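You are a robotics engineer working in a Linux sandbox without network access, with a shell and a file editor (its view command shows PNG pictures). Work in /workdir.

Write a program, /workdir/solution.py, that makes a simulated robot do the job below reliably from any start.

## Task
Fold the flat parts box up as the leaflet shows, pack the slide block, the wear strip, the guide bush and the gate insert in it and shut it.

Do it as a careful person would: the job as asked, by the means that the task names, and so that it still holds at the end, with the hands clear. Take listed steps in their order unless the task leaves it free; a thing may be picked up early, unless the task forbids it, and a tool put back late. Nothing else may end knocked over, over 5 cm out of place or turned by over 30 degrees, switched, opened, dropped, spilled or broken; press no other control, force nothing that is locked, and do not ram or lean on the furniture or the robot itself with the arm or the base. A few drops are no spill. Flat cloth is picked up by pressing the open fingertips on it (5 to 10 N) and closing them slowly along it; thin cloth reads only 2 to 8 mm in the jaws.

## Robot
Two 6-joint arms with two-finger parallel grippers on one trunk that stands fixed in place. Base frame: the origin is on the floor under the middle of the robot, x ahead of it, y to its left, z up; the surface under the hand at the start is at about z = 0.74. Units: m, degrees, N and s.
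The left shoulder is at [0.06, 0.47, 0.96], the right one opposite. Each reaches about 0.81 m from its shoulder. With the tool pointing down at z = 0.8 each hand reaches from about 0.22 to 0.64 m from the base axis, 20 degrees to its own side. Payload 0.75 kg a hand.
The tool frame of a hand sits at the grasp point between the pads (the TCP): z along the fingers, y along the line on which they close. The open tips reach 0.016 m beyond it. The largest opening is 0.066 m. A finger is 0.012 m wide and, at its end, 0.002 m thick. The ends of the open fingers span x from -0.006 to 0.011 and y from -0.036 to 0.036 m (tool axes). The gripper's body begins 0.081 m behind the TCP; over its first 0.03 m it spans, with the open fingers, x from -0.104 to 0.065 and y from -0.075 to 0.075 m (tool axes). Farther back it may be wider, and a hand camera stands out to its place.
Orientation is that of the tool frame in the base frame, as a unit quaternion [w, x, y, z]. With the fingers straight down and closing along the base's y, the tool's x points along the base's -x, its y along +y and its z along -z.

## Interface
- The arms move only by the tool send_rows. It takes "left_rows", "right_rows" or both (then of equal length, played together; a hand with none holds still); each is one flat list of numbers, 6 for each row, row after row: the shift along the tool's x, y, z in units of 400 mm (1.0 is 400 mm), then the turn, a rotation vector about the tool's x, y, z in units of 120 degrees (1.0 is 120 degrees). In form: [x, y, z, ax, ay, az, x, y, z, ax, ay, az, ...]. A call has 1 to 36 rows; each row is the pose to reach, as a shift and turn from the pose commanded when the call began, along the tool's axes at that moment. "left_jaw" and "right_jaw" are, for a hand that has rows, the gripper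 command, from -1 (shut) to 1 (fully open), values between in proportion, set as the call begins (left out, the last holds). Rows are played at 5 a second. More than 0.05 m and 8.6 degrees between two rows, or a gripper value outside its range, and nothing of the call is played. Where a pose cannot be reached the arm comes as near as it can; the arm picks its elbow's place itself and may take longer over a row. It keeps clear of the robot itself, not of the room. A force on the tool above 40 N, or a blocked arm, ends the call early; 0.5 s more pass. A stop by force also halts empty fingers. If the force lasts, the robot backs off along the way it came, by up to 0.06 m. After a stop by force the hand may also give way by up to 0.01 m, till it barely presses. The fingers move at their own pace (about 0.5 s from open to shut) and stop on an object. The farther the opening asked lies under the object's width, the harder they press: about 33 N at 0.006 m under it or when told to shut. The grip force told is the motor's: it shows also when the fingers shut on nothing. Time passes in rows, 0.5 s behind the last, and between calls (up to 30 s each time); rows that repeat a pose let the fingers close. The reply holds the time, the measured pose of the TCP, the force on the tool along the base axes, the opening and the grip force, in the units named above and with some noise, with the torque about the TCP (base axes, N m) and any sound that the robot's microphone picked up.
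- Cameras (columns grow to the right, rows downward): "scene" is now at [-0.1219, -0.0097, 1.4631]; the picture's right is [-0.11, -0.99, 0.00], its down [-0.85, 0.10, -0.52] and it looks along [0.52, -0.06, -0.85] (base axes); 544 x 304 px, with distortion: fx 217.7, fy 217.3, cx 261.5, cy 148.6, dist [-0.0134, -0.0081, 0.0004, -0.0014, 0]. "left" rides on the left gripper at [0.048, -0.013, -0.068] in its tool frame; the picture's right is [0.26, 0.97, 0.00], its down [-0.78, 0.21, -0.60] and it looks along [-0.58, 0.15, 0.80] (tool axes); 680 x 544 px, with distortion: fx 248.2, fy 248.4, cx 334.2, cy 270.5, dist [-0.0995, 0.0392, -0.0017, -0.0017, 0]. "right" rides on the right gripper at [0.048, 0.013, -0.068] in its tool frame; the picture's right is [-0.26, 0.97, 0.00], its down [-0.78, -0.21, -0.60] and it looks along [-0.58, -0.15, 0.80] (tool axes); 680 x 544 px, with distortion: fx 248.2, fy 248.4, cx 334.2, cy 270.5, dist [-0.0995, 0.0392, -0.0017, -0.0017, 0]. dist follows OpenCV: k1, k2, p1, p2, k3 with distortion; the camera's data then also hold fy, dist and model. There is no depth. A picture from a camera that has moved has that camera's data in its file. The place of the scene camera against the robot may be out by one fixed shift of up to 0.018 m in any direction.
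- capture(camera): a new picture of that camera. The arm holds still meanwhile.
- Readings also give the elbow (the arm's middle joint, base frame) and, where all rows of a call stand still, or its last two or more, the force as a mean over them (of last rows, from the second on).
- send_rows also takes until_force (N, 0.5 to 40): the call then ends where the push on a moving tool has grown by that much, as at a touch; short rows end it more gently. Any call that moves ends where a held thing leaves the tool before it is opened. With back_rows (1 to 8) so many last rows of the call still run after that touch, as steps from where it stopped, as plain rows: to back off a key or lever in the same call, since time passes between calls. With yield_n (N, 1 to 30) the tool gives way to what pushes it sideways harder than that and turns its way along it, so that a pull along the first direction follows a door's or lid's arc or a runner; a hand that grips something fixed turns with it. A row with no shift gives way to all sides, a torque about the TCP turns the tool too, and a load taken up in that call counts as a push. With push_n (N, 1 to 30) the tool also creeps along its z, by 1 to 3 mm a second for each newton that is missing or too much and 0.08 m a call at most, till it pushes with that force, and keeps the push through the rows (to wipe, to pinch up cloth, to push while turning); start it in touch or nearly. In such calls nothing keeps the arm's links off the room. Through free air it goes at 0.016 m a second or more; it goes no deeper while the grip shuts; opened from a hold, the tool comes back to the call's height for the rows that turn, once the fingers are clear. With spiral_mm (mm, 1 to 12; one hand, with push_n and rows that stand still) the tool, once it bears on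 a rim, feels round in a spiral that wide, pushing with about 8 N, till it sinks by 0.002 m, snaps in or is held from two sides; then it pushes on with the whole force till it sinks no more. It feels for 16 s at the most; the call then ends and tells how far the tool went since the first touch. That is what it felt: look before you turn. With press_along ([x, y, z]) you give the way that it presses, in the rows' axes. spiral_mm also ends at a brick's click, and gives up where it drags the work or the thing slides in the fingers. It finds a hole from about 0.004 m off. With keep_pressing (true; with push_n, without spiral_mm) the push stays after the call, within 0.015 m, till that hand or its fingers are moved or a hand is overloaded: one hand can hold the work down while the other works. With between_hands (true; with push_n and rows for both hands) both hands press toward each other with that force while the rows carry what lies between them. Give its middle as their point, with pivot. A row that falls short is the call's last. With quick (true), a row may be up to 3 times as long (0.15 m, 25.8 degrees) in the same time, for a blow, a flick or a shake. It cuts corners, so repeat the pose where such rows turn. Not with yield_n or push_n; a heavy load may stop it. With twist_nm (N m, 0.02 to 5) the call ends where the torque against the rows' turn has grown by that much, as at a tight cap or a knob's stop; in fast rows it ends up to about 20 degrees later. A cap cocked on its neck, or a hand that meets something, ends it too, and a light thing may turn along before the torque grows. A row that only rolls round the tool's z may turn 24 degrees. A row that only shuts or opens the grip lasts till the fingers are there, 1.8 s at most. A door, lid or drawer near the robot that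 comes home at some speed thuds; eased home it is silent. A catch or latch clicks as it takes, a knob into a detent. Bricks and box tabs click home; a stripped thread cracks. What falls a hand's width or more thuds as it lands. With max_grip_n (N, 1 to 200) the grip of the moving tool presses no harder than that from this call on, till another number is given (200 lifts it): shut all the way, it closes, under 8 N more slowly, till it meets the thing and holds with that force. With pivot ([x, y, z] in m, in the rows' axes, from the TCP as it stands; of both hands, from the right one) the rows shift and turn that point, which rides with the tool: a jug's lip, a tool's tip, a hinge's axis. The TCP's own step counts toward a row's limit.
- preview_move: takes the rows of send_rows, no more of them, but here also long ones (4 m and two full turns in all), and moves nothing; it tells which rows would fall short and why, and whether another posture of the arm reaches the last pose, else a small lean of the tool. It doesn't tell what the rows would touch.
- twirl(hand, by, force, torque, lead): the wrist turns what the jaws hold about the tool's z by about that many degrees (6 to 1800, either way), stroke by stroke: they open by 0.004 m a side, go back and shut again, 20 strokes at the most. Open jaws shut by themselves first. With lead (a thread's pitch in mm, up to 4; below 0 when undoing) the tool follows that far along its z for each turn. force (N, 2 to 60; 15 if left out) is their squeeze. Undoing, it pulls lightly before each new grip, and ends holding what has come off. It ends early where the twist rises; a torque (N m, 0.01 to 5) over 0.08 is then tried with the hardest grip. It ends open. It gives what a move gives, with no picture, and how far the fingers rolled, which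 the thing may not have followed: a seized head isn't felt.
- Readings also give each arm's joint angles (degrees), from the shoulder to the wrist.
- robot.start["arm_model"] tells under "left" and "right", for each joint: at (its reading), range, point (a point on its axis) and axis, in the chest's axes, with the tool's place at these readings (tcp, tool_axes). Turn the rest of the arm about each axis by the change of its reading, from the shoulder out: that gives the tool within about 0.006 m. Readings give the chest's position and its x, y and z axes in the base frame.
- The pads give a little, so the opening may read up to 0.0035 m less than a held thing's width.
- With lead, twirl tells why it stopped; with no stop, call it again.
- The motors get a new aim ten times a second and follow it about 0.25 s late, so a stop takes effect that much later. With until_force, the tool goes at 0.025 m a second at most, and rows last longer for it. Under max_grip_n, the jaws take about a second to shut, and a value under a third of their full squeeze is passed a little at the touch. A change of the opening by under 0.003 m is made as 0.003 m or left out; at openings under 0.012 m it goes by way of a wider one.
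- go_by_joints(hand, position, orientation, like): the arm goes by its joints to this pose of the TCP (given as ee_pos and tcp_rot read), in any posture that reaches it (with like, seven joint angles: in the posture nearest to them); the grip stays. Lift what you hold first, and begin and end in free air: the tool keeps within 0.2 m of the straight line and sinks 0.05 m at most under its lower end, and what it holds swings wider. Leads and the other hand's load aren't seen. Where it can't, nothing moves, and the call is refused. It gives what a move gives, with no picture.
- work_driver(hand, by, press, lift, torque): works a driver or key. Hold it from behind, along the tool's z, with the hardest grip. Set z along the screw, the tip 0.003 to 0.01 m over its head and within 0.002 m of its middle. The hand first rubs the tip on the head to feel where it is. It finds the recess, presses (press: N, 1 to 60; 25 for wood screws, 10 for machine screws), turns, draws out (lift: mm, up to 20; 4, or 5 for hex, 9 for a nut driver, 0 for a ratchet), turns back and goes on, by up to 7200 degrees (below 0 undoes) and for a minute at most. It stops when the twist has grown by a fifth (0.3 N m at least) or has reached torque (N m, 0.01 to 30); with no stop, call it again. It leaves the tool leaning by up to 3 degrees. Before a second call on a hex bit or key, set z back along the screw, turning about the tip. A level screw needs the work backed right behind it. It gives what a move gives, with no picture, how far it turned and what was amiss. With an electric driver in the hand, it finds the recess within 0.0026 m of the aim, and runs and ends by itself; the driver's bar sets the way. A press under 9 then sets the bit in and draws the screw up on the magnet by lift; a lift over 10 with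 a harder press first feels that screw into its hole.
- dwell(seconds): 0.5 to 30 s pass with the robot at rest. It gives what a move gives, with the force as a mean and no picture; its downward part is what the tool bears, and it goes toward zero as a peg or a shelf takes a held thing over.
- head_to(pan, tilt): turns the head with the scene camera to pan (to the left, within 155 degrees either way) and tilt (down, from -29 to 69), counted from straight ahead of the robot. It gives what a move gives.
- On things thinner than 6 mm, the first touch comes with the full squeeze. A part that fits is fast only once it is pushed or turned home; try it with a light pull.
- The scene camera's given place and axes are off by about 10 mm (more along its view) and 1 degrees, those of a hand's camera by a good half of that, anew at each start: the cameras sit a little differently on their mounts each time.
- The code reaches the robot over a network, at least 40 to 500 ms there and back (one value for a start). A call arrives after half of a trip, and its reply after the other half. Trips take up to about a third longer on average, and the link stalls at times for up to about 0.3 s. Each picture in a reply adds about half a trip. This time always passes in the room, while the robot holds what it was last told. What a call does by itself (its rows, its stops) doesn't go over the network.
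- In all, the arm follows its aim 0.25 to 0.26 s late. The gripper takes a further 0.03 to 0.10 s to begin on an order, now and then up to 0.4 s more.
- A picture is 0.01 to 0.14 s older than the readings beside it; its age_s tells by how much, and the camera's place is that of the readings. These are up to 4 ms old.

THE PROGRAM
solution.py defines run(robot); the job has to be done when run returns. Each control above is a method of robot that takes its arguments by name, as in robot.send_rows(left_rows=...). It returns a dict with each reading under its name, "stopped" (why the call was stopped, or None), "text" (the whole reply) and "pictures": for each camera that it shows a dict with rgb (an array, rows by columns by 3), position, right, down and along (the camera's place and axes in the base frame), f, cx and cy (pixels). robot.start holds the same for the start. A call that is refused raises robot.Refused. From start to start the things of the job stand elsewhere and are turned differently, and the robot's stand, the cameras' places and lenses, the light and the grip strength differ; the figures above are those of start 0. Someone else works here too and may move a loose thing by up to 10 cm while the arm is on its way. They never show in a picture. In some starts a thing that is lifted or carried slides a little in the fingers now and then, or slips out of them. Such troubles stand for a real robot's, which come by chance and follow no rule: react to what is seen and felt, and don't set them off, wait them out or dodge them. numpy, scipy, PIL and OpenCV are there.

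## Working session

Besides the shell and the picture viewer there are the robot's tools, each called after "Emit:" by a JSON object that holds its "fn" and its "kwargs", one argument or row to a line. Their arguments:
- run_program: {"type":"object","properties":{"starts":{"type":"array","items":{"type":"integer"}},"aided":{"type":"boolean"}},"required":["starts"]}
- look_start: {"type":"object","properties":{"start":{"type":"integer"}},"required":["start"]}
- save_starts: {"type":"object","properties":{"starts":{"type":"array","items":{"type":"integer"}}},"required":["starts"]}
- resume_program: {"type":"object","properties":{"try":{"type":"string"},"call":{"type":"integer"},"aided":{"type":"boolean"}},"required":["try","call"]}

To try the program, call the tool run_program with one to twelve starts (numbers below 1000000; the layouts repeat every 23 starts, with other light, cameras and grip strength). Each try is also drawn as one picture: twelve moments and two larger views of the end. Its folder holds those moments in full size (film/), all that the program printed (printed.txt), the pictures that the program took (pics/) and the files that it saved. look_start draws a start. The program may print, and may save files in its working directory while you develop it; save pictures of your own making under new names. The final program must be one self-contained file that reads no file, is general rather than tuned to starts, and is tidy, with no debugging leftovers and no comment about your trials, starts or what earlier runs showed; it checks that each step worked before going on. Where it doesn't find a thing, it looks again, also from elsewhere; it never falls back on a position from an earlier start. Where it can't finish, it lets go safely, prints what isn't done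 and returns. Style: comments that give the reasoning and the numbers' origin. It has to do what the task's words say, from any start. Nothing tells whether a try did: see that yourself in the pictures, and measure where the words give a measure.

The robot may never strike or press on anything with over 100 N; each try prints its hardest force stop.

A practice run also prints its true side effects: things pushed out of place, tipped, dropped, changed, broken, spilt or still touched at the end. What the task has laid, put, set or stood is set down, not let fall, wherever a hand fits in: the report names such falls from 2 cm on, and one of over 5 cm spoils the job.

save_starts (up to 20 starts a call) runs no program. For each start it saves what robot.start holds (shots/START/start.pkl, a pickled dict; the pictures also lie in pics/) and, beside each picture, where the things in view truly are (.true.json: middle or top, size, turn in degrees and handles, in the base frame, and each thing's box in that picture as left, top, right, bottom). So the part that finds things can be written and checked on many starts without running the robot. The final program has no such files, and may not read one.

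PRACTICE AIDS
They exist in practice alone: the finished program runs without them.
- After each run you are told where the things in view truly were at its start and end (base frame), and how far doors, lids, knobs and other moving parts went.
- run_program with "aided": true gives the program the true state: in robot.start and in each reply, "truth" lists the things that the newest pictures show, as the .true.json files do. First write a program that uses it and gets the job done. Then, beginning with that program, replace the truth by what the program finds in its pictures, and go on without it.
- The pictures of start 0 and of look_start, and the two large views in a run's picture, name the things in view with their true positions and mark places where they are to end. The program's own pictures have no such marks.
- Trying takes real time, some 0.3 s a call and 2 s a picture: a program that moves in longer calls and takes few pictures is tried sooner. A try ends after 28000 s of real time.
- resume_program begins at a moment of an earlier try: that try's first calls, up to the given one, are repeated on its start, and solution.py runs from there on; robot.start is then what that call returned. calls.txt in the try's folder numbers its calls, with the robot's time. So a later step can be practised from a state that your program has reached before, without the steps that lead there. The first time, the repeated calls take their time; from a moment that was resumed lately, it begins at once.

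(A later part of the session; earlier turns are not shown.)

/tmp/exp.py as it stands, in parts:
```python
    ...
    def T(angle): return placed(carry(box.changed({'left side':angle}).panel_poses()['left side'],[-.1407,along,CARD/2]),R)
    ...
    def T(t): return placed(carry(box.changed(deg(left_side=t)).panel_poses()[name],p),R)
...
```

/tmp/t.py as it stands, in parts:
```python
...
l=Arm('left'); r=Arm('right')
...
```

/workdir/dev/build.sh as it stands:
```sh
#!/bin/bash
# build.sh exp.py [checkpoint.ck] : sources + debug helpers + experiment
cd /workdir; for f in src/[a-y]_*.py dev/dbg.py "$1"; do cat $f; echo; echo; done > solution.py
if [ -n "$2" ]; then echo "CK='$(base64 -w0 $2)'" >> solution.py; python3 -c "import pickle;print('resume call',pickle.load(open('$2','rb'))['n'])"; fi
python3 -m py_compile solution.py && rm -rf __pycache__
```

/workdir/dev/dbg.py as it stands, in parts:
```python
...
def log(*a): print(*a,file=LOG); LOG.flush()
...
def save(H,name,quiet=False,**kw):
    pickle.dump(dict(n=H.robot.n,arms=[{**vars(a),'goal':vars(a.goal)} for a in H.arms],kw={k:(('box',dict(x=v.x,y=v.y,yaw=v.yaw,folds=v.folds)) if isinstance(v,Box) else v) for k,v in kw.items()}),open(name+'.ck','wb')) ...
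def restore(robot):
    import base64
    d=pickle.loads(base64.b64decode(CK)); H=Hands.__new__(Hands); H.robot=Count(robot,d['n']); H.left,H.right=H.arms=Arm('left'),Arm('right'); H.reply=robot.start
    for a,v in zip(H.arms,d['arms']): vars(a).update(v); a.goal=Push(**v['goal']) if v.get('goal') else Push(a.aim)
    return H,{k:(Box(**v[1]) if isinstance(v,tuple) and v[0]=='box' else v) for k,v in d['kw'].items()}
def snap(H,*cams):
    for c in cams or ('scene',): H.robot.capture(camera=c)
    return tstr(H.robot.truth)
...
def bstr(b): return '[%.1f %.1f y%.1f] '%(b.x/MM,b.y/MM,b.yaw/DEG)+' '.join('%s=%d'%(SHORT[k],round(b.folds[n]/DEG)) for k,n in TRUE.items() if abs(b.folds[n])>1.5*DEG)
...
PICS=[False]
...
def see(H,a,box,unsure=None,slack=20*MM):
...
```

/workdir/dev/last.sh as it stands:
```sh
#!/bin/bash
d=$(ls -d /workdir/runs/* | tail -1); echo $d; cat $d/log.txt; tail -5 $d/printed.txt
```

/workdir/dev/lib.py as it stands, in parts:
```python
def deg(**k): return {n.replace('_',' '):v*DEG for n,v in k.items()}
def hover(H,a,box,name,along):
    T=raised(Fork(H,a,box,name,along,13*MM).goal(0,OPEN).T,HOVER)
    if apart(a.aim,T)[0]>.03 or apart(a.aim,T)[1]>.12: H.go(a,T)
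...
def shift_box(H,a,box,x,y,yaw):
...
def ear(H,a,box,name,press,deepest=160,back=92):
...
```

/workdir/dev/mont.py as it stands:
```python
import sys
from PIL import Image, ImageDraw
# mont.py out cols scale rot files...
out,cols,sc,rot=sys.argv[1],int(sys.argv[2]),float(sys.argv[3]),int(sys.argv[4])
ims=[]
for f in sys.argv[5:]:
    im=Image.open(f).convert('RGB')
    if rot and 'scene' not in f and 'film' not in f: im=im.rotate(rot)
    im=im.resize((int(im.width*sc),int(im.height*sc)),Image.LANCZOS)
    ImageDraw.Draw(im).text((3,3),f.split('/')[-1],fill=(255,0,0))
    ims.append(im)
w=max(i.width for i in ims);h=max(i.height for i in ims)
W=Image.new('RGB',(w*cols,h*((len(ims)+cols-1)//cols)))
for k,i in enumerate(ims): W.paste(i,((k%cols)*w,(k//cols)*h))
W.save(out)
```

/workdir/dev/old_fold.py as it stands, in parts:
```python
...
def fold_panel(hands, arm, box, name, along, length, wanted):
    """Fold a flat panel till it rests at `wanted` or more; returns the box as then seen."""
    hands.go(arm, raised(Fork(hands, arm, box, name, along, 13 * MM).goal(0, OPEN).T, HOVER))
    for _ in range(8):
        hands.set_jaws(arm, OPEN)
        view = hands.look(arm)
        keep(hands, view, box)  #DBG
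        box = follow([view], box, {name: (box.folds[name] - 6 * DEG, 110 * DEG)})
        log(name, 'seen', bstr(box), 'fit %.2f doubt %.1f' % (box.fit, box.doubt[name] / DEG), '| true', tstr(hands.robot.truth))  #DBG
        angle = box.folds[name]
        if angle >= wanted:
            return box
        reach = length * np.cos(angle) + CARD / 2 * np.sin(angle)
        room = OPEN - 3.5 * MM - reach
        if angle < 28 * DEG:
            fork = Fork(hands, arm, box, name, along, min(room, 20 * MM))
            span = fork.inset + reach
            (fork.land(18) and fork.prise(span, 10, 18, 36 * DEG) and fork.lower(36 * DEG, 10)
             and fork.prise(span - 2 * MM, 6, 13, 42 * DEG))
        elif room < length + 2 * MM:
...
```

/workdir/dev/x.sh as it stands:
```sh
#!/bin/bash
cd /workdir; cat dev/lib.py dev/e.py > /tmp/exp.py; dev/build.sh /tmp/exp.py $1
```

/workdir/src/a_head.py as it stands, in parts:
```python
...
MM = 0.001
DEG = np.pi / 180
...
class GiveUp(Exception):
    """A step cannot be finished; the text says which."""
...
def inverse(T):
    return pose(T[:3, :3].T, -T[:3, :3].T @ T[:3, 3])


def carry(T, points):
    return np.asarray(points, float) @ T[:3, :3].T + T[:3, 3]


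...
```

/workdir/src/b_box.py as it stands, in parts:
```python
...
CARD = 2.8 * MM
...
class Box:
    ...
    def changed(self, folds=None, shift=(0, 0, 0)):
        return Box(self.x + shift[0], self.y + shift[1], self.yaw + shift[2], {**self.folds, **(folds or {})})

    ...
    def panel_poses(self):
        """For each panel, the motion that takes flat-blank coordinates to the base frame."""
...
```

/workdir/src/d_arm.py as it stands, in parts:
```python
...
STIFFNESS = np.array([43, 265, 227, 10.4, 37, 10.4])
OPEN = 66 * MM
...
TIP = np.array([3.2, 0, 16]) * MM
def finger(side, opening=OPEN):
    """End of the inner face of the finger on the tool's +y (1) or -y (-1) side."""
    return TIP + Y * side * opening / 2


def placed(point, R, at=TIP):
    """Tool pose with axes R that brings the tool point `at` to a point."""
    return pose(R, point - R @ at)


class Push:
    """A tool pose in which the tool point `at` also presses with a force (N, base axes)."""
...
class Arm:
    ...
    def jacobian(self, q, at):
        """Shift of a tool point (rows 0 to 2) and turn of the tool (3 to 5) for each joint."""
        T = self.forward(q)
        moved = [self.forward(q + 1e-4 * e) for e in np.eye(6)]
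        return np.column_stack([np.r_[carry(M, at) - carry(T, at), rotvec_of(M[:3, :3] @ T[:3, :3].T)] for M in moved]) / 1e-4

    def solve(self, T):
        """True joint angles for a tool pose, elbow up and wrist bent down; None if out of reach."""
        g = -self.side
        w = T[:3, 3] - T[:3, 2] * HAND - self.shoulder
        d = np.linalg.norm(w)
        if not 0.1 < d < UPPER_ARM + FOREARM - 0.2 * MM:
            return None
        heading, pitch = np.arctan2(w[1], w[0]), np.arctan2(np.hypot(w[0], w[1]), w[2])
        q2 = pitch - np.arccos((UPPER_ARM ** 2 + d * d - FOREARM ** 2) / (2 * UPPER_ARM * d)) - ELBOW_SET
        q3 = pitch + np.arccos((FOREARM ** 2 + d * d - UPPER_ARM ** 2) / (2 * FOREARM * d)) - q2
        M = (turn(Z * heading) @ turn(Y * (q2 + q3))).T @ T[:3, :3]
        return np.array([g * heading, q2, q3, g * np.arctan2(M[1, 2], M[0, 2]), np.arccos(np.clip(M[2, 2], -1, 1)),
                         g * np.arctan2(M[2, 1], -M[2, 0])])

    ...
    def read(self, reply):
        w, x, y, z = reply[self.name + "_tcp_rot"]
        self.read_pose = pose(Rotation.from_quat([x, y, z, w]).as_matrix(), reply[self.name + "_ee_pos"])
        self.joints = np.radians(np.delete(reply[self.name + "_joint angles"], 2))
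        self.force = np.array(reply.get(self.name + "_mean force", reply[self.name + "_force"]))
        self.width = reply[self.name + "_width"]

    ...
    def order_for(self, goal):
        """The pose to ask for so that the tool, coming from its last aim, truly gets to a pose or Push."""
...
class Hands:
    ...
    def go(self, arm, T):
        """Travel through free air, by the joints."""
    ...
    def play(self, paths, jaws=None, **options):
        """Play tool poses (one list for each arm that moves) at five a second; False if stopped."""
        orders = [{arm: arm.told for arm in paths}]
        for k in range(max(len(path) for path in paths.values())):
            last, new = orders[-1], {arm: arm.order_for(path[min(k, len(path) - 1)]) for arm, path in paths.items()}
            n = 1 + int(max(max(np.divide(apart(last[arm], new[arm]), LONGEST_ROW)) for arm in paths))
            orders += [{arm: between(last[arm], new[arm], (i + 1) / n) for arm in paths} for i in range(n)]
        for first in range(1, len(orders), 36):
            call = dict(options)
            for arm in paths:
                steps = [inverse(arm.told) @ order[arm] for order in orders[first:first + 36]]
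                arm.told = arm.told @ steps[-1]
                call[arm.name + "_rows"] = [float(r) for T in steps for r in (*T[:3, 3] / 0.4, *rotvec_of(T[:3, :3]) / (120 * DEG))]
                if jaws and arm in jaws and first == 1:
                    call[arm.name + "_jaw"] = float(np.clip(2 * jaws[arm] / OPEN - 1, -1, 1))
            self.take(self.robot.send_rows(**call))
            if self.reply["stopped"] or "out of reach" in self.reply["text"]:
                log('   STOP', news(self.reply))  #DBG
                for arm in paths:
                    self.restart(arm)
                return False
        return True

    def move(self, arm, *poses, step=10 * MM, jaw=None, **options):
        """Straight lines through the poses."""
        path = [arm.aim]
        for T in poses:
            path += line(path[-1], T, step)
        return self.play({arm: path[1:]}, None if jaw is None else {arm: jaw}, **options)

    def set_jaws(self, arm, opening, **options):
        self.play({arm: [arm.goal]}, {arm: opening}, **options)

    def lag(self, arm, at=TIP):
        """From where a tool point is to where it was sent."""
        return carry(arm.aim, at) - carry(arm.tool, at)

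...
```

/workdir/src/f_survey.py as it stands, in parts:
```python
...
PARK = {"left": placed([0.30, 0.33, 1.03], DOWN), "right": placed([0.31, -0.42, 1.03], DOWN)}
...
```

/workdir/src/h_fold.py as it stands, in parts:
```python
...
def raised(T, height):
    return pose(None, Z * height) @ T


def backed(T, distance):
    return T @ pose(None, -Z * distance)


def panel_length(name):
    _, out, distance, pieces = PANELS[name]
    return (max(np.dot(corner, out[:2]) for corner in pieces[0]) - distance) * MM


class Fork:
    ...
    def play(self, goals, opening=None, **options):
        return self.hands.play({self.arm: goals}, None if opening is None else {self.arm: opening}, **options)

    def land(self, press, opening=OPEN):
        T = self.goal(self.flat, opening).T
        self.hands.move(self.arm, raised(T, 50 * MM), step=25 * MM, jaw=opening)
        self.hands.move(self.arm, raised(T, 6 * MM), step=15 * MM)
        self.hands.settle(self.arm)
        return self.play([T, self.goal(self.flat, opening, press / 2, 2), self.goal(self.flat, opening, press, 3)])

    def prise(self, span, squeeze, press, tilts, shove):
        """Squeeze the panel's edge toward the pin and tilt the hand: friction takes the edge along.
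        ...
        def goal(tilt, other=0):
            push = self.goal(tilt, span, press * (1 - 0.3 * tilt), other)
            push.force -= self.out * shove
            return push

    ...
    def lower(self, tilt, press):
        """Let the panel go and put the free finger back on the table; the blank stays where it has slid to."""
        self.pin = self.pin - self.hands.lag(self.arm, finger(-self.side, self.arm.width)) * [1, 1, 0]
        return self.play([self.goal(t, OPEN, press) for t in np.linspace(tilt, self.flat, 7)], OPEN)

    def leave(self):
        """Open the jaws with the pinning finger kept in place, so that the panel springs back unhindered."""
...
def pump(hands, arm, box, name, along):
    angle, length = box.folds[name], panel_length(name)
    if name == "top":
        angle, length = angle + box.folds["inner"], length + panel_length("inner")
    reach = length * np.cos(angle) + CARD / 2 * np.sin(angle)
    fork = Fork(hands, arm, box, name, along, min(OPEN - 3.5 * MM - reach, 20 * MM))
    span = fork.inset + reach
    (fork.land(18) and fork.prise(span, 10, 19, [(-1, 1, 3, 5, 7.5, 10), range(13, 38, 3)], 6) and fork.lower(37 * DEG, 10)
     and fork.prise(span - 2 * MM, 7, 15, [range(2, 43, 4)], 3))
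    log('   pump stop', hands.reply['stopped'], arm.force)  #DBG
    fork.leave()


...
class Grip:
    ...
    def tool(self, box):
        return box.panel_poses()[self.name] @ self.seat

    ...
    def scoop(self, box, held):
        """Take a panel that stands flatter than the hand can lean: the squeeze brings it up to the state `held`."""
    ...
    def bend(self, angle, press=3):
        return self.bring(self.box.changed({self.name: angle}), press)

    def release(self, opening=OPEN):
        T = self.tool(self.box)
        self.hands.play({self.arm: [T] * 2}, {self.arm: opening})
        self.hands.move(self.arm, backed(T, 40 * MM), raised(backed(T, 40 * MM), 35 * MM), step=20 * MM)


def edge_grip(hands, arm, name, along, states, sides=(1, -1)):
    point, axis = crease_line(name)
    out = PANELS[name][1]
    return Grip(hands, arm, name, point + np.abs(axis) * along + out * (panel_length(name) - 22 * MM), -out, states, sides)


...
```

View /workdir/runs/061_start0/film.png

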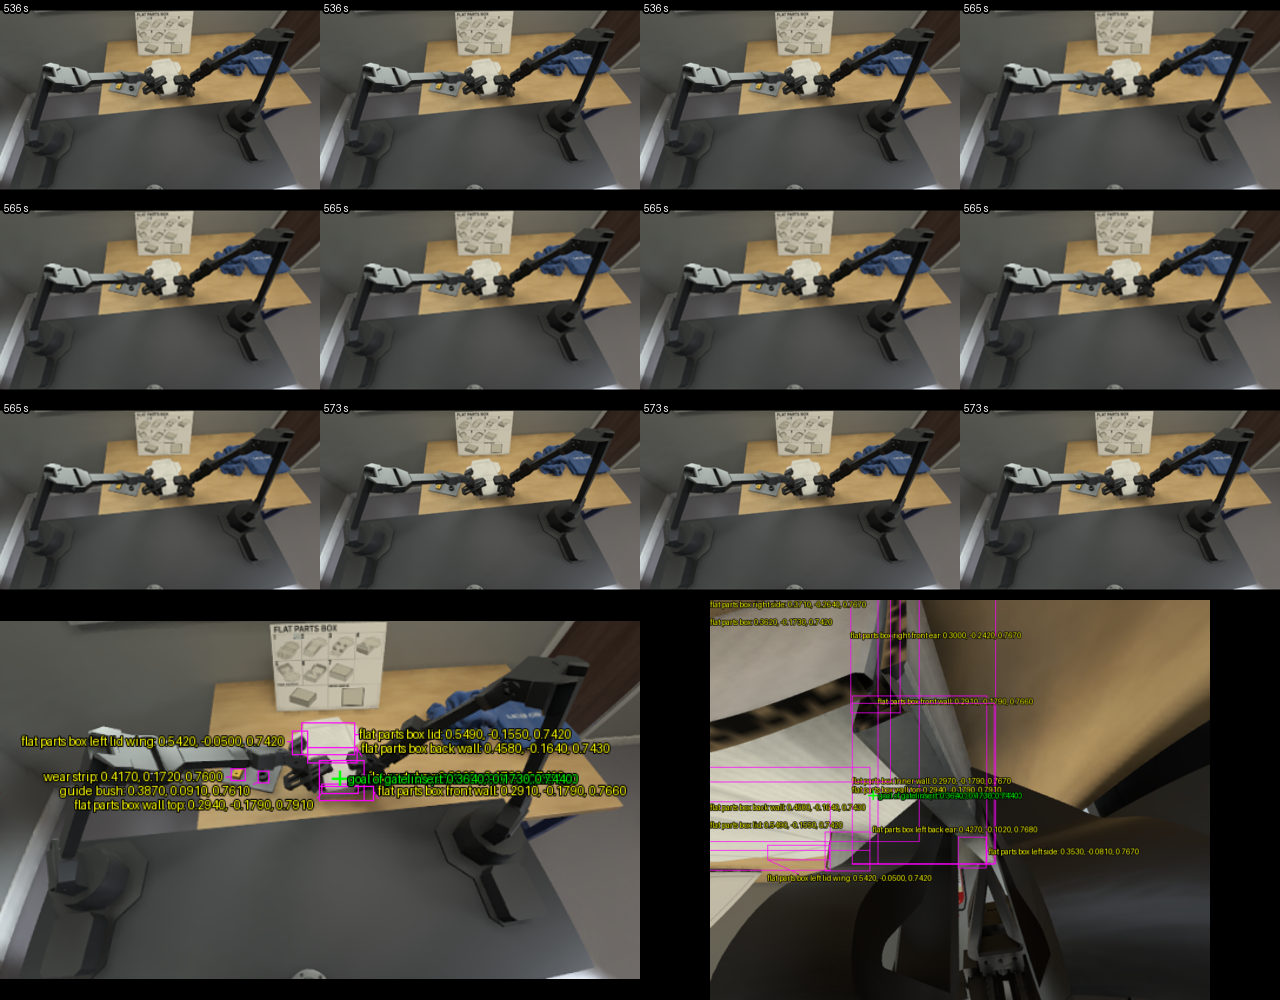

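```bash
cd /workdir; python3 - <<'E'
import re
s=open('src/h_fold.py').read()
s=s.replace('''    angle, length = box.folds[name], panel_length(name)
    if name == "top":
        angle, length = angle + box.folds["inner"], length + panel_length("inner")
    reach = length * np.cos(angle) + CARD / 2 * np.sin(angle)
''','''    angle = box.folds[name]
    reach = panel_length(name) * np.cos(angle) + CARD / 2 * np.sin(angle)
''')
s=s.replace('''    def release(self, opening=OPEN):
''','''    def take_higher(self, by):
        """Grip again nearer the edge. The panel must stand at rest, or it would lift the box with the finger."""
        self.hands.play({self.arm: [self.tool(self.box)] * 2}, {self.arm: 26 * MM})
        self.seat = backed(self.seat, by)
        self.hands.move(self.arm, self.tool(self.box))
        self.hands.set_jaws(self.arm, 0)

    def flatten(self, stages):
        """Beyond 136 degrees the hand cannot lean with the panel; the upper finger presses it on alone.

        A stage is the jaws' opening (mm) and rows of the panel's angle, the hand's lean and the force."""
        upper = -1 if self.seat[2, 1] > 0 else 1
        spot = carry(self.seat, TIP) - Z * CARD / 2

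        def goal(opening, angle, lean, force):
            R = self.tool(self.box.changed({self.name: (90 + lean) * DEG}))[:3, :3]
            at = finger(upper, max(opening * MM, CARD))
            point = carry(self.box.changed({self.name: angle * DEG}).panel_poses()[self.name], spot)
            return Push(placed(point, R, at), -Z * force, at)

        for opening, rows in stages:
            done = self.hands.play({self.arm: [goal(opening, *row) for row in rows]}, {self.arm: opening * MM})
            log('   flatten', opening, rows[-1], snap(self.hands, self.arm.name) if PICS[0] else '', self.arm.force, self.hands.lag(self.arm, self.arm.goal.at) / MM)  #DBG
            if not done:
                break
        angle, lean, force = rows[-1]
        self.hands.play({self.arm: [goal(opening, a, min(lean, a - 90), force * max(a - 140, 0) / (angle - 140) / 2)
                                    for a in np.arange(angle, 90, -8)]})
        self.hands.move(self.arm, raised(self.arm.aim, 70 * MM), step=20 * MM)

    def release(self, opening=OPEN):
''')
s=s.replace('''def edge_grip(''','''PRESS_DOWN = [(0, [(140, 46, 6), (144, 46, 10), (146, 46, 12)]), (13, [(148, 46, 12), (148, 46, 12), (150, 40, 14), (151, 40, 16)])]
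PRESS_FLAT = [PRESS_DOWN[0], (13, [(149, 46, 12), (152, 40, 12)]), (20, [(155, 32, 11), (160, 24, 10)]),
              (26, [(165, 16, 10), (170, 9, 10), (175, 8, 11), (175, 8, 11)])]


def edge_grip(''')
open('src/h_fold.py','w').write(s)
E
cat >> dev/lib.py <<'E'
def raise_panel(H,a,box,name,along):
    for i in range(5):
        hover(H,a,box,name,along)
        box=see(H,a,box,{name:(box.folds[name]-6*DEG,60*DEG)} if i else None,slack=28*MM)
        if box.folds[name]>20*DEG: return box
        pump(H,a,box,name,along)
    raise GiveUp(name)
def crease(H,a,box,name,along,stages):
    box=raise_panel(H,a,box,name,along)
    held=box.changed({name:box.folds[name]+27*DEG})
    g=edge_grip(H,a,name,along,[held]+[held.changed({name:t*DEG}) for t in (90,136)]); log(name,'ease',g.ease/DEG)
    g.scoop(box,held); g.bend(90*DEG,2); g.bend(136*DEG); log(snap(H,'right'),a.force); g.bend(78*DEG,1)
    g.take_higher(9*MM); g.bend(136*DEG); log(snap(H,'right'),a.force,a.width); PICS[0]=True; g.flatten(stages); PICS[0]=False
    hover(H,a,g.box,name,along)
    return see(H,a,g.box.changed({name:85*DEG}),{name:(60*DEG,115*DEG)},slack=32*MM)
E
cat > dev/e.py <<'E'
def run(robot):
    H,kw=restore(robot); box=kw['box']; a=H.right; l=H.left
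    H.play({l:[Push(l.aim,-Z*f) for f in (18,10,3)]}); H.move(l,backed(l.aim,.02),raised(backed(l.aim,.08),.04),step=20*MM); H.go(l,PARK['left'])
    H.set_jaws(a,22*MM,max_grip_n=200); H.move(a,raised(a.aim,.06),raised(a.aim,.12),step=15*MM)
    box=see(H,a,box.changed(deg(front=90,top=84,inner=96,left_side=89,right_side=89,left_front_ear=90,right_front_ear=90)))
    box=ear(H,a,box,'right back ear',3)
    box=shift_box(H,a,box,.35,-.29,-64)
    save(H,'s1',box=box)
    for name in ('right wing','left wing'):
        box=crease(H,a,box,name,.2,PRESS_FLAT)
        save(H,name[0]+'wing',box=box)
E
dev/x.sh runs/061_start0/pressed.ck
```

```text
resume call 397
```

Emit:
{"fn": "resume_program", "kwargs": {
  "try": "061_start0",
  "call": 397,
  "aided": true
}}

```text
start 0: the program crashed; ended at 574 s after 2 calls; force stops 0; side effects: rb front is still touched; rb inner is still touched; picture: runs/062_start0/film.png
truly, at the start (base frame, m): flat parts box middle [0.352, -0.146, 0.741], turned -98.0 degrees; slide block middle [0.473, 0.059, 0.761], turned 160.0 degrees; flat parts box inside top [0.354, -0.146, 0.743], turned -98.0 degrees; wear strip middle [0.417, 0.172, 0.76], turned 160.0 degrees; guide bush middle [0.387, 0.091, 0.761], turned 160.0 degrees; gate insert middle [0.503, 0.14, 0.76], turned 160.0 degrees; flat parts box right side middle [0.336, -0.261, 0.741], turned to 0.0 degrees (shut 90.0, open 0.0); flat parts box back wall middle [0.448, -0.159, 0.741], turned to -0.0 degrees (shut 90.0, open 0.0); flat parts box right back ear middle [0.431, -0.274, 0.741], turned to 0.0 degrees (shut 90.0, open 0.0); flat parts box front wall middle [0.257, -0.132, 0.741], turned to -0.0 degrees (shut 90.0, open 0.0);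 flat parts box right front ear middle [0.239, -0.247, 0.741], turned to -0.0 degrees (shut 90.0, open 0.0); grey kit board middle [0.449, 0.123, 0.746], turned 160.0 degrees; flat parts box wall top middle [0.23, -0.128, 0.741], turned to -0.0 degrees (shut 90.0, open 0.0); flat parts box left side middle [0.369, -0.031, 0.741], turned to 0.0 degrees (shut 90.0, open 0.0); flat parts box lid middle [0.538, -0.172, 0.741], turned to 0.0 degrees (shut 90.0, open 0.0); flat parts box right lid wing middle [0.526, -0.277, 0.741], turned to 0.0 degrees (shut 90.0, open 0.0)
truly, at the end (base frame, m): flat parts box middle [0.363, -0.174, 0.742], turned -85.0 degrees; flat parts box inside top [0.365, -0.174, 0.743], turned -85.0 degrees; wear strip middle [0.417, 0.172, 0.76], turned 160.0 degrees; guide bush middle [0.387, 0.091, 0.761], turned 160.0 degrees; flat parts box inner wall middle [0.298, -0.18, 0.767], turned to 96.4 degrees (shut 90.0, open 0.0); flat parts box front wall middle [0.292, -0.18, 0.766], turned to 89.5 degrees (shut 90.0, open 0.0); flat parts box wall top middle [0.295, -0.18, 0.791], turned to 84.2 degrees (shut 90.0, open 0.0); flat parts box right front ear middle [0.301, -0.242, 0.767], turned to 89.6 degrees (shut 90.0, open 0.0); flat parts box left front ear middle [0.289, -0.118, 0.767], turned to 89.6 degrees (shut 90.0, open 0.0); flat parts box left side middle [0.355, -0.082, 0.767], turned to 88.9 degrees (shut 90.0, open 0.0); flat parts box right side middle [0.371, -0.265, 0.767], turned to 88.9 degrees (shut 90.0, open 0.0); flat parts box left back ear middle [0.429, -0.103, 0.767], turned to 82.9 degrees (shut 90.0, open 0.0); flat parts box back wall middle [0.459, -0.165, 0.742], turned to -0.4 degrees (shut 90.0, open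 0.0); flat parts box right back ear middle [0.464, -0.272, 0.766], turned to -32.9 degrees (shut 90.0, open 0.0); flat parts box left lid wing middle [0.543, -0.052, 0.742], turned to 0.7 degrees (shut 90.0, open 0.0); flat parts box lid middle [0.55, -0.157, 0.742], turned to -0.2 degrees (shut 90.0, open 0.0)
truly, parts that move: flat parts box right side turns from 90 (shut) to 0 (open) degrees: 0 at the start, 0 to 88.9 on the way, 88.9 at the end; flat parts box back wall turns from 90 (shut) to 0 (open) degrees: -0 at the start, -1.2 to -0 on the way, -0.4 at the end; flat parts box right back ear turns from 90 (shut) to 0 (open) degrees: 0 at the start, -33.2 to 0 on the way, -32.9 at the end; flat parts box front wall turns from 90 (shut) to 0 (open) degrees: -0 at the start, -0 to 90 on the way, 89.5 at the end; flat parts box right front ear turns from 90 (shut) to 0 (open) degrees: -0 at the start, -0 to 89.9 on the way, 89.6 at the end; flat parts box wall top turns from 90 (shut) to 0 (open) degrees: -0 at the start, -0 to 84.3 on the way, 84.2 at the end; flat parts box left side turns from 90 (shut) to 0 (open) degrees: 0 at the start, 0 to 88.9 on the way, 88.9 at the end; flat parts box lid turns from 90 (shut) to 0 (open) degrees: 0 at the start, -0.3 to 0 on the way, -0.2 at the end
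Traceback (most recent call last):
  File "solution.py", line 1412, in run
    H.play({l:[Push(l.aim,-Z*f) for f in (18,10,3)]}); H.move(l,backed(l.aim,.02),raised(backed(l.aim,.08),.04),step=20*MM); H.go(l,PARK['left'])
                                                       ~~~~~~^^^^^^^^^^^^^^^^^^^^^^^^^^^^^^^^^^^^^^^^^^^^^^^^^^^^^^^^^^^^^^
  File "solution.py", line 528, in move
    return self.play({arm: path[1:]}, None if jaw is None else {arm: jaw}, **options)
           ~~~~~~~~~^^^^^^^^^^^^^^^^^^^^^^^^^^^^^^^^^^^^^^^^^^^^^^^^^^^^^^^^^^^^^^^^^
  File "solution.py", line 515, in play
    self.take(self.robot.send_rows(**call))
              ~~~~~~~~~~~~~~~~~~~~^^^^^^^^
  File "solution.py", line 1098, in g
    r=f(**kw); s.n+=1
Refused: row 1 steps farther than a row can; nothing moved
```

```bash
cd /workdir; dev/last.sh | cut -c1-250 | head -90
```

```text
/workdir/runs/062_start0
    return self._answer()
           ~~~~~~~~~~~~^^
Refused: row 1 steps farther than a row can; nothing moved
```

```bash
cd /workdir; python3 - <<'E'
s=open('src/d_arm.py').read()
s=s.replace('''            call = dict(options)
            for arm in paths:
                steps = [inverse(arm.told) @ order[arm] for order in orders[first:first + 36]]
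                arm.told = arm.told @ steps[-1]
''','''            call, part = dict(options), orders[first:first + 36]
            for arm in paths:
                steps = [inverse(arm.told) @ order[arm] for order in part]
                arm.told = part[-1][arm]
''')
open('src/d_arm.py','w').write(s)
s=open('dev/e.py').read()
s=s.replace("    H.play({l:[Push(l.aim","    for k in (l,a): log(np.abs(k.told[:3,:3].T@k.told[:3,:3]-np.eye(3)).max()); k.told=k.order_for(k.goal)\n    H.play({l:[Push(l.aim")
open('dev/e.py','w').write(s)
E
dev/x.sh runs/061_start0/pressed.ck
```

```text
resume call 397
```

Emit:
{"fn": "resume_program", "kwargs": {
  "try": "061_start0",
  "call": 397,
  "aided": true
}}

```text
start 0: the program crashed; ended at 734 s after 106 calls; force stops 0; side effects: none; picture: runs/063_start0/film.png
truly, at the start (base frame, m): flat parts box middle [0.352, -0.146, 0.741], turned -98.0 degrees; slide block middle [0.473, 0.059, 0.761], turned 160.0 degrees; flat parts box inside top [0.354, -0.146, 0.743], turned -98.0 degrees; wear strip middle [0.417, 0.172, 0.76], turned 160.0 degrees; guide bush middle [0.387, 0.091, 0.761], turned 160.0 degrees; gate insert middle [0.503, 0.14, 0.76], turned 160.0 degrees; flat parts box right side middle [0.336, -0.261, 0.741], turned to 0.0 degrees (shut 90.0, open 0.0); flat parts box back wall middle [0.448, -0.159, 0.741], turned to -0.0 degrees (shut 90.0, open 0.0); flat parts box right back ear middle [0.431, -0.274, 0.741], turned to 0.0 degrees (shut 90.0, open 0.0); flat parts box front wall middle [0.257, -0.132, 0.741], turned to -0.0 degrees (shut 90.0, open 0.0); flat parts box right front ear middle [0.239, -0.247, 0.741], turned to -0.0 degrees (shut 90.0, open 0.0); grey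 kit board middle [0.449, 0.123, 0.746], turned 160.0 degrees; flat parts box wall top middle [0.23, -0.128, 0.741], turned to -0.0 degrees (shut 90.0, open 0.0); flat parts box left side middle [0.369, -0.031, 0.741], turned to 0.0 degrees (shut 90.0, open 0.0); flat parts box lid middle [0.538, -0.172, 0.741], turned to 0.0 degrees (shut 90.0, open 0.0); flat parts box right lid wing middle [0.526, -0.277, 0.741], turned to 0.0 degrees (shut 90.0, open 0.0)
truly, at the end (base frame, m): flat parts box middle [0.369, -0.281, 0.742], turned -64.0 degrees; slide block middle [0.473, 0.059, 0.761], turned 160.0 degrees; flat parts box inside top [0.37, -0.28, 0.743], turned -64.0 degrees; wear strip middle [0.417, 0.172, 0.76], turned 160.0 degrees; guide bush middle [0.387, 0.091, 0.761], turned 160.0 degrees; gate insert middle [0.503, 0.14, 0.76], turned 160.0 degrees; flat parts box left lid wing middle [0.495, -0.106, 0.751], turned to 30.2 degrees (shut 90.0, open 0.0); flat parts box left back ear middle [0.405, -0.192, 0.767], turned to 82.5 degrees (shut 90.0, open 0.0); grey kit board middle [0.449, 0.123, 0.746], turned 160.0 degrees; flat parts box lid middle [0.537, -0.2, 0.741], turned to 0.1 degrees (shut 90.0, open 0.0); flat parts box lid flap middle [0.615, -0.162, 0.742], turned to 0.4 degrees (shut 90.0, open 0.0); flat parts box back wall middle [0.455, -0.239, 0.742], turned to -0.1 degrees (shut 90.0, open 0.0); flat parts box left side middle [0.329, -0.198, 0.766], turned to 88.8 degrees (shut 90.0, open 0.0); flat parts box right lid wing middle [0.578, -0.276, 0.76], turned to 90.9 degrees (shut 90.0, open 0.0); flat parts box right back ear middle [0.467, -0.306, 0.766], turned to 68.8 degrees (shut 90.0, open 0.0); flat parts box left front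 ear middle [0.28, -0.254, 0.767], turned to 89.6 degrees (shut 90.0, open 0.0)
truly, parts that move: flat parts box right side turns from 90 (shut) to 0 (open) degrees: 0 at the start, 0 to 91.2 on the way, 90.9 at the end; flat parts box back wall turns from 90 (shut) to 0 (open) degrees: -0 at the start, -1 to 0.4 on the way, -0.1 at the end; flat parts box right back ear turns from 90 (shut) to 0 (open) degrees: 0 at the start, -38 to 143.5 on the way, 68.8 at the end; flat parts box front wall turns from 90 (shut) to 0 (open) degrees: -0 at the start, -0 to 89.6 on the way, 89.5 at the end; flat parts box right front ear turns from 90 (shut) to 0 (open) degrees: -0 at the start, -0 to 89.6 on the way, 89.6 at the end; flat parts box wall top turns from 90 (shut) to 0 (open) degrees: -0 at the start, -0 to 84.3 on the way, 82.1 at the end; flat parts box left side turns from 90 (shut) to 0 (open) degrees: 0 at the start, 0 to 88.9 on the way, 88.8 at the end; flat parts box lid turns from 90 (shut) to 0 (open) degrees: 0 at the start, -0.2 to 0.1 on the way, 0.1 at the end
Traceback (most recent call last):
  File "solution.py", line 1420, in run
    box=crease(H,a,box,name,.2,PRESS_FLAT)
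  File "solution.py", line 1406, in crease
    g.scoop(box,held); g.bend(90*DEG,2); g.bend(136*DEG); log(snap(H,'right'),a.force); g.bend(78*DEG,1)
    ~~~~~~~^^^^^^^^^^
  File "solution.py", line 1006, in scoop
    self.take(held, 30 * MM, T)
    ~~~~~~~~~^^^^^^^^^^^^^^^^^^
  File "solution.py", line 989, in take
    self.hands.move(self.arm, raised(backed(T, 35 * MM), 20 * MM), step=25 * MM, jaw=opening, max_grip_n=200)
    ~~~~~~~~~~~~~~~^^^^^^^^^^^^^^^^^^^^^^^^^^^^^^^^^^^^^^^^^^^^^^^^^^^^^^^^^^^^^^^^^^^^^^^^^^^^^^^^^^^^^^^^^^
  File "solution.py", line 528, in move
    return self.play({arm: path[1:]}, None if jaw is None else {arm: jaw}, **options)
           ~~~~~~~~~^^^^^^^^^^^^^^^^^^^^^^^^^^^^^^^^^^^^^^^^^^^^^^^^^^^^^^^^^^^^^^^^^
  File "solution.py", line 504, in play
    last, new = orders[-1], {arm: arm.order_for(path[min(k, len(path) - 1)]) for arm, path in paths.items()}
                                  ~~~~~~~~~~~~~^^^^^^^^^^^^^^^^^^^^^^^^^^^^^
  File "solution.py", line 445, in order_for
    raise GiveUp(f"the {self.name} hand cannot reach {np.round(T[:3, 3], 3)}")
<run_path>.GiveUp: the right hand cannot reach [ 0.5 -0.1  0.8]
```

```bash
cd /workdir; dev/last.sh | cut -c1-250 | head -90
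```

```text
/workdir/runs/063_start0
0.5061322600375029
2.2245743036553023e-06
seen [348.1 -180.7 y-85.0] RS=89 LS=88 FW=88 WT=84 IW=96 RBE=-38 LBE=81 RFE=90 LFE=90 fit 0.80 | true [364 -174 741 y-85 t0] WT=82 IW=97 FW=90 LFE=90 RS=89 LS=89 LBE=83 RBE=-33
  ck 404
right back ear ease 34.689490301544836
seen [357.6 -173.1 y-84.8] RS=88 LS=88 FW=88 WT=84 IW=96 RBE=-38 LBE=81 RFE=90 LFE=90 fit 0.92 | true [364 -174 741 y-85 t0] RBE=-33 RS=89 LBE=83 WT=82 IW=97 FW=90 LS=89 LFE=90
  ck 407
   grip width 1.8 [2.6 1.3 5.5] [-0.4  0.2  1.9]
[344 -201 741 y-69 t0] RBE=144 RS=91 IW=97 WT=82 FW=90 LBE=83 LS=89 LFE=90 [ 8.   5.5 -2. ] [0.9 1.2 1.8]
seen [335.1 -185.3 y-73.1] RS=88 LS=88 FW=88 WT=83 IW=95 RBE=66 LBE=81 RFE=90 LFE=90 fit 0.20 | true [344 -203 742 y-69 t0] RBE=70 RS=91 LBE=83 WT=82 RFE=90 IW=97 FW=90
  CHEAT [336.9 -201.1 y-68.7] RS=90 LS=90 FW=90 WT=80 IW=95 RBE=70 LBE=83 RFE=90 LFE=90 fit 0.86
  ck 420
shift by left side 31.634331492695836
seen [335.2 -201.4 y-68.8] RS=91 LS=89 FW=90 WT=80 IW=95 RBE=70 LBE=83 RFE=90 LFE=90 fit 0.77 | true [344 -203 742 y-69 t0] LS=89 LBE=83 LFE=90 WT=82 IW=97 FW=90 RBE=70 RS=91
  ck 423
   grip width 1.8 [-1.3 -1.6  4. ] [0.5 1.5 2.2]
seen [348.6 -290.4 y-64.1] RS=91 LS=89 FW=90 WT=80 IW=95 RBE=70 LBE=83 RFE=90 LFE=90 fit 0.76 | true [356 -292 742 y-64 t0] LS=89 LBE=83 LFE=90 WT=82 IW=97 FW=90 RBE=69 RS=91
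  ck 433
CHECKPOINT s1 433 t=629
seen [350.7 -289.4 y-63.9] RS=91 LS=89 FW=90 WT=80 IW=95 RBE=70 LBE=83 RFE=90 LFE=90 fit 0.98 | true [356 -292 742 y-64 t0] RBE=69 RS=91 LBE=83 WT=82 LS=89 IW=97 FW=90
  ck 436
      squeezed (span 60.8) A (-18.4 2.4) B (39.9 -0.5) w 58.4 g 6.0 [ 6.6 -9.4 25.6] 
      tilted A (-48.1 2.5) B (4.6 6.3) w 52.8 g 9.7 [ 6.5 -6.  15.6] 
      tilted A (-56.5 2.8) B (-11.8 25.0) w 50.0 g 7.9 [  1.2 -10.9  26.8] 
      squeezed (span 58.8) A (-19.1 2.2) B (32.3 -0.2) w 51.4 g 6.6 [ 3.3 -3.5 20.8] 
      tilted A (-29.9 3.3) B (6.2 28.6) w 44.1 g 6.5 [ -0.1 -10.8  21.5] 
   pump stop None [ -0.1 -10.8  21.5]
seen [375.6 -260.8 y-57.7] RS=91 LS=89 FW=90 WT=80 IW=95 RBE=70 LBE=83 RFE=90 LFE=90 RW=62 fit 0.28 | true [330 -223 742 y-69 t0] RW=30 RBE=69 RS=91 LBE=83 WT=82 IW=97 FW=90 LS=89
  CHEAT [323.9 -222.5 y-68.9] RS=91 LS=89 FW=90 WT=82 IW=97 RBE=69 LBE=83 RFE=90 LFE=90 RW=31 fit 0.96
  ck 451
right wing ease 1.3020224448357245
   grip width 5.9 [-1.5 -1.5  9.1] [-1.  -1.3 -3.8]
   risen width 2.1 [10.1  3.5 -1.8] [ 0.7 -7.1 -5.1] [328.3 -233.8 y-68.9] RS=91 LS=89 FW=90 WT=82 IW=97 RBE=69 LBE=83 RFE=90 LFE=90 RW=58
[334 -230 742 y-70 t0] RW=135 RBE=69 LBE=83 RS=91 LS=89 IW=97 WT=82 [-8.4 -7.2 10.8]
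[334 -228 742 y-70 t0] RW=134 RBE=69 LBE=83 RS=91 LS=89 IW=97 WT=82 [-10.4 -10.6   7.2] 0.0018
   flatten 0 (146, 46, 12) [334 -227 742 y-70 t0] RW=142 RBE=69 LBE=83 RS=91 LS=89 IW=97 WT=82 [ 6.  -1.6 21.2] [ 1.9 -3.   1.4]
   flatten 13 (152, 40, 12) [332 -227 742 y-70 t0] RW=159 RBE=69 LBE=83 RS=91 LS=89 IW=97 WT=82 [ 9.1  3.1 15.8] [ 5.6 -0.1  5.2]
   flatten 20 (160, 24, 10) [332 -225 742 y-70 t0] RW=151 RBE=69 LBE=83 RS=91 LS=89 IW=97 WT=82 [9.6 3.3 8.5] [2.1 4.8 1.5]
   flatten 26 (175, 8, 11) [332 -222 742 y-70 t0] RW=161 RBE=69 LBE=83 RS=91 LS=89 IW=97 WT=82 [8.6 3.  9.1] [ 0.7  4.8 -1. ]
seen [322.4 -219.1 y-67.1] RS=91 LS=89 FW=90 WT=82 IW=97 RBE=69 LBE=83 RFE=90 LFE=90 RW=92 fit 0.97 | true [328 -220 742 y-67 t0] RW=91 RBE=69 RS=91 LBE=83 WT=82 IW=97 LS=89 FW=90
  ck 482
CHECKPOINT rwing 482 t=700
seen [321.7 -216.7 y-67.2] RS=91 LS=89 FW=90 WT=82 IW=97 RBE=69 LBE=83 RFE=90 LFE=90 RW=91 fit 0.92 | true [328 -220 742 y-67 t0] LBE=83 RW=91 LS=89 RBE=69 LFE=90 WT=82
  ck 485
      squeezed (span 60.8) A (-19.7 2.4) B (38.7 -0.6) w 58.4 g 8.8 [-1.5 13.3 19.3] 
      tilted A (-50.4 2.5) B (2.0 6.0) w 52.5 g 8.1 [ 6.2 14.6 14.9] 
      tilted A (-59.6 2.8) B (-15.4 25.4) w 49.7 g 8.7 [ 1.   9.7 26.3] 
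      squeezed (span 58.8) A (-21.1 2.2) B (29.6 -0.4) w 50.8 g 9.6 [ 1.1  6.7 15.7] 
      tilted A (-33.6 3.2) B (1.5 27.9) w 43.0 g 3.8 [-3.   5.7 20.6] 
   pump stop None [-3.   5.7 20.6]
seen [337.0 -225.3 y-65.1] RS=91 LS=89 FW=90 WT=82 IW=97 RBE=69 LBE=83 RFE=90 LFE=90 RW=91 LW=-5 fit 0.11 | true [369 -281 742 y-64 t0] LW=30 LBE=82 LS=89 RW=91 RBE=69 LFE=90
  CHEAT [362.8 -277.3 y-64.0] RS=91 LS=88 FW=90 WT=82 IW=97 RBE=69 LBE=83 RFE=90 LFE=90 RW=91 LW=30 fit 0.87
  ck 503
left wing ease -57.29577951308232
    last, new = orders[-1], {arm: arm.order_for(path[min(k, len(path) - 1)]) for arm, path in paths.items()}
                                  ~~~~~~~~~~~~~^^^^^^^^^^^^^^^^^^^^^^^^^^^^^
  File "solution.py", line 445, in order_for
    raise GiveUp(f"the {self.name} hand cannot reach {np.round(T[:3, 3], 3)}")
<run_path>.GiveUp: the right hand cannot reach [ 0.5 -0.1  0.8]
```

```bash
cd /workdir; ls runs/063_start0/pics/*.png | tr '\n' ' '; python3 dev/mont.py /tmp/m.png 3 0.62 0 $(ls runs/063_start0/pics/*.png | tail -9)
```

```text
runs/063_start0/pics/463_left.png runs/063_start0/pics/470_right.png runs/063_start0/pics/473_right.png runs/063_start0/pics/482_right.png runs/063_start0/pics/487_right.png runs/063_start0/pics/490_right.png runs/063_start0/pics/500_right.png runs/063_start0/pics/503_right.png runs/063_start0/pics/519_right.png runs/063_start0/pics/532_right.png runs/063_start0/pics/538_right.png runs/063_start0/pics/540_right.png runs/063_start0/pics/542_right.png runs/063_start0/pics/544_right.png runs/063_start0/pics/546_right.png runs/063_start0/pics/551_right.png runs/063_start0/pics/554_right.png runs/063_start0/pics/573_right.png 
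```

View /tmp/m.png

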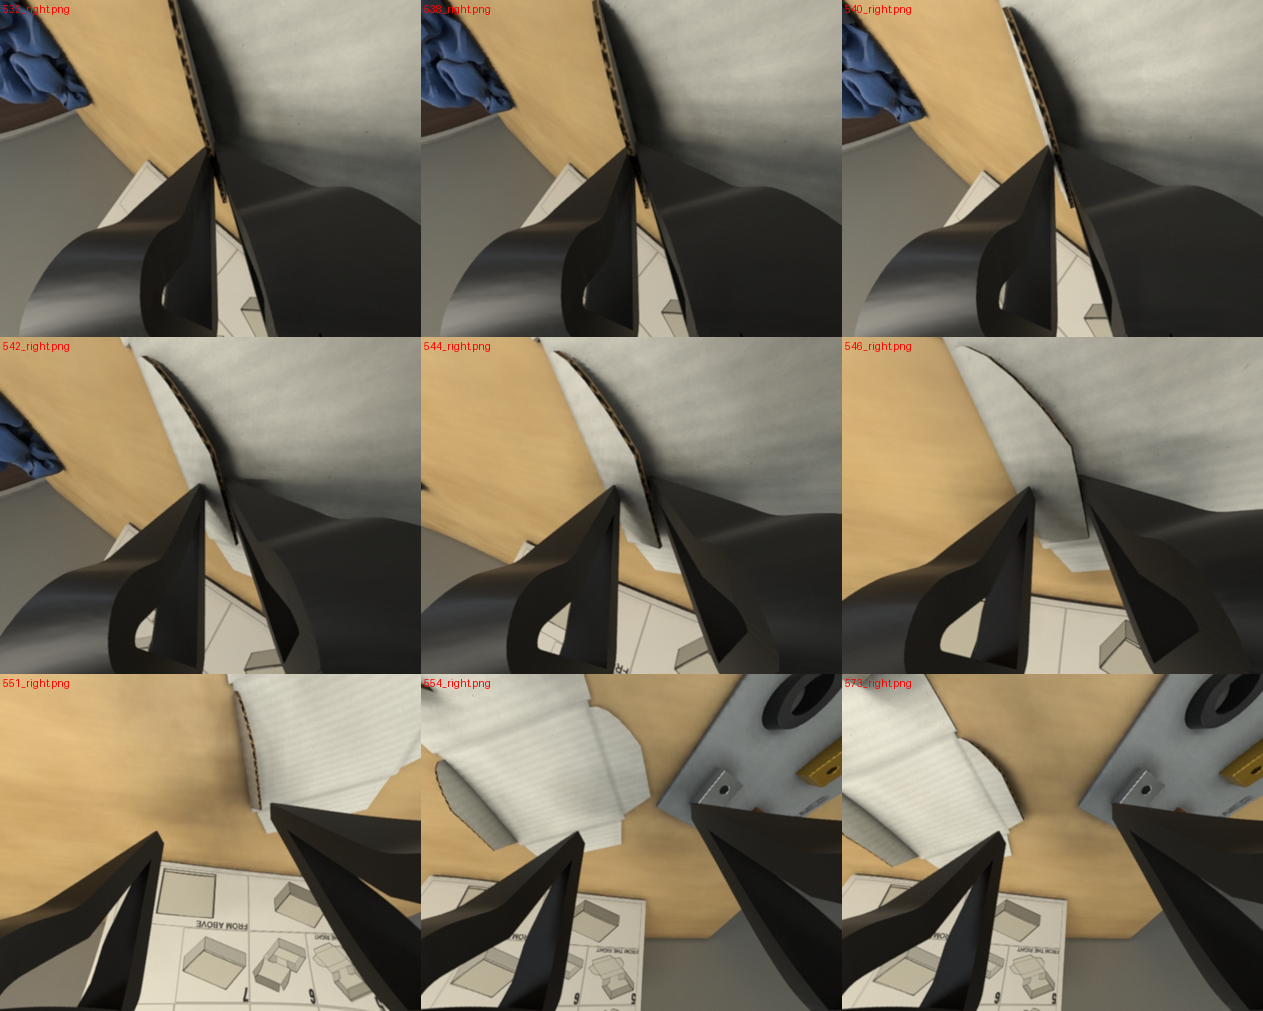

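```bash
cd /workdir; python3 - <<'E'
s=open('src/d_arm.py').read()
s=s.replace('''    def solve(self, T):''','''    def give(self, push, direction):
        """How far (m) a newton along a direction moves the pressing point against the servos."""
        return np.sum((direction @ self.jacobian(self.solve(push.T), push.at)[:3]) ** 2 / STIFFNESS)

    def solve(self, T):''')
open('src/d_arm.py','w').write(s)
s=open('src/h_fold.py').read()
s=s.replace('''            push.force -= self.out * shove
''','''            push.force -= self.out * min(shove / self.arm.give(push, self.out), 6)
''')
s=s.replace('''    (fork.land(18) and fork.prise(span, 10, 19, [(-1, 1, 3, 5, 7.5, 10), range(13, 38, 3)], 6) and fork.lower(37 * DEG, 10)
     and fork.prise(span - 2 * MM, 7, 15, [range(2, 43, 4)], 3))
    log('   pump stop', hands.reply['stopped'], arm.force)  #DBG
    fork.leave()
''','''    start = fork.pin
    log('   give', arm.give(fork.goal(0, span), fork.out) / MM)  #DBG
    (fork.land(18) and fork.prise(span, 10, 19, [(-1, 1, 3, 5, 7.5, 10), range(13, 38, 3)], 38 * MM) and fork.lower(37 * DEG, 10)
     and fork.prise(span - 2 * MM, 7, 15, [range(2, 43, 4)], 19 * MM))
    log('   pump stop', hands.reply['stopped'], arm.force)  #DBG
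    drift = carry(arm.tool, finger(-fork.side, arm.width)) - start
    fork.leave()
    return box.changed(shift=drift * [1, 1, 0])
''')
s=s.replace("(20, [(155, 32, 11), (160, 24, 10)])","(20, [(156, 32, 13), (162, 24, 13)])").replace("[(165, 16, 10), (170, 9, 10), (175, 8, 11), (175, 8, 11)]","[(167, 15, 13), (172, 8, 14), (176, 5, 15), (176, 5, 15)]")
open('src/h_fold.py','w').write(s)
s=open('dev/lib.py').read()
s=s.replace("        if box.folds[name]>20*DEG: return box\n        pump(H","        if box.folds[name]>20*DEG: return box\n        box=pump(H").replace("        box=pump(H,a,box,name,along)\n","        box=pump(H,a,box,name,along); log('   reckoned',bstr(box)[:24])\n")
open('dev/lib.py','w').write(s)
E
cat > dev/e.py <<'E'
def run(robot):
    H,kw=restore(robot); box=kw['box']; a=H.right; l=H.left
    box=shift_box(H,a,box,.32,-.31,-66)
    box=crease(H,a,box,'left wing',.2,PRESS_FLAT)
    save(H,'lwing',box=box)
    box=ear(H,a,box,'right back ear',6)
    box=shift_box(H,a,box,.33,-.14,-156)
    box=crease(H,a,box,'flap',0,PRESS_FLAT)
    save(H,'flap',box=box)
E
dev/x.sh runs/063_start0/rwing.ck
```

```text
resume call 482
```

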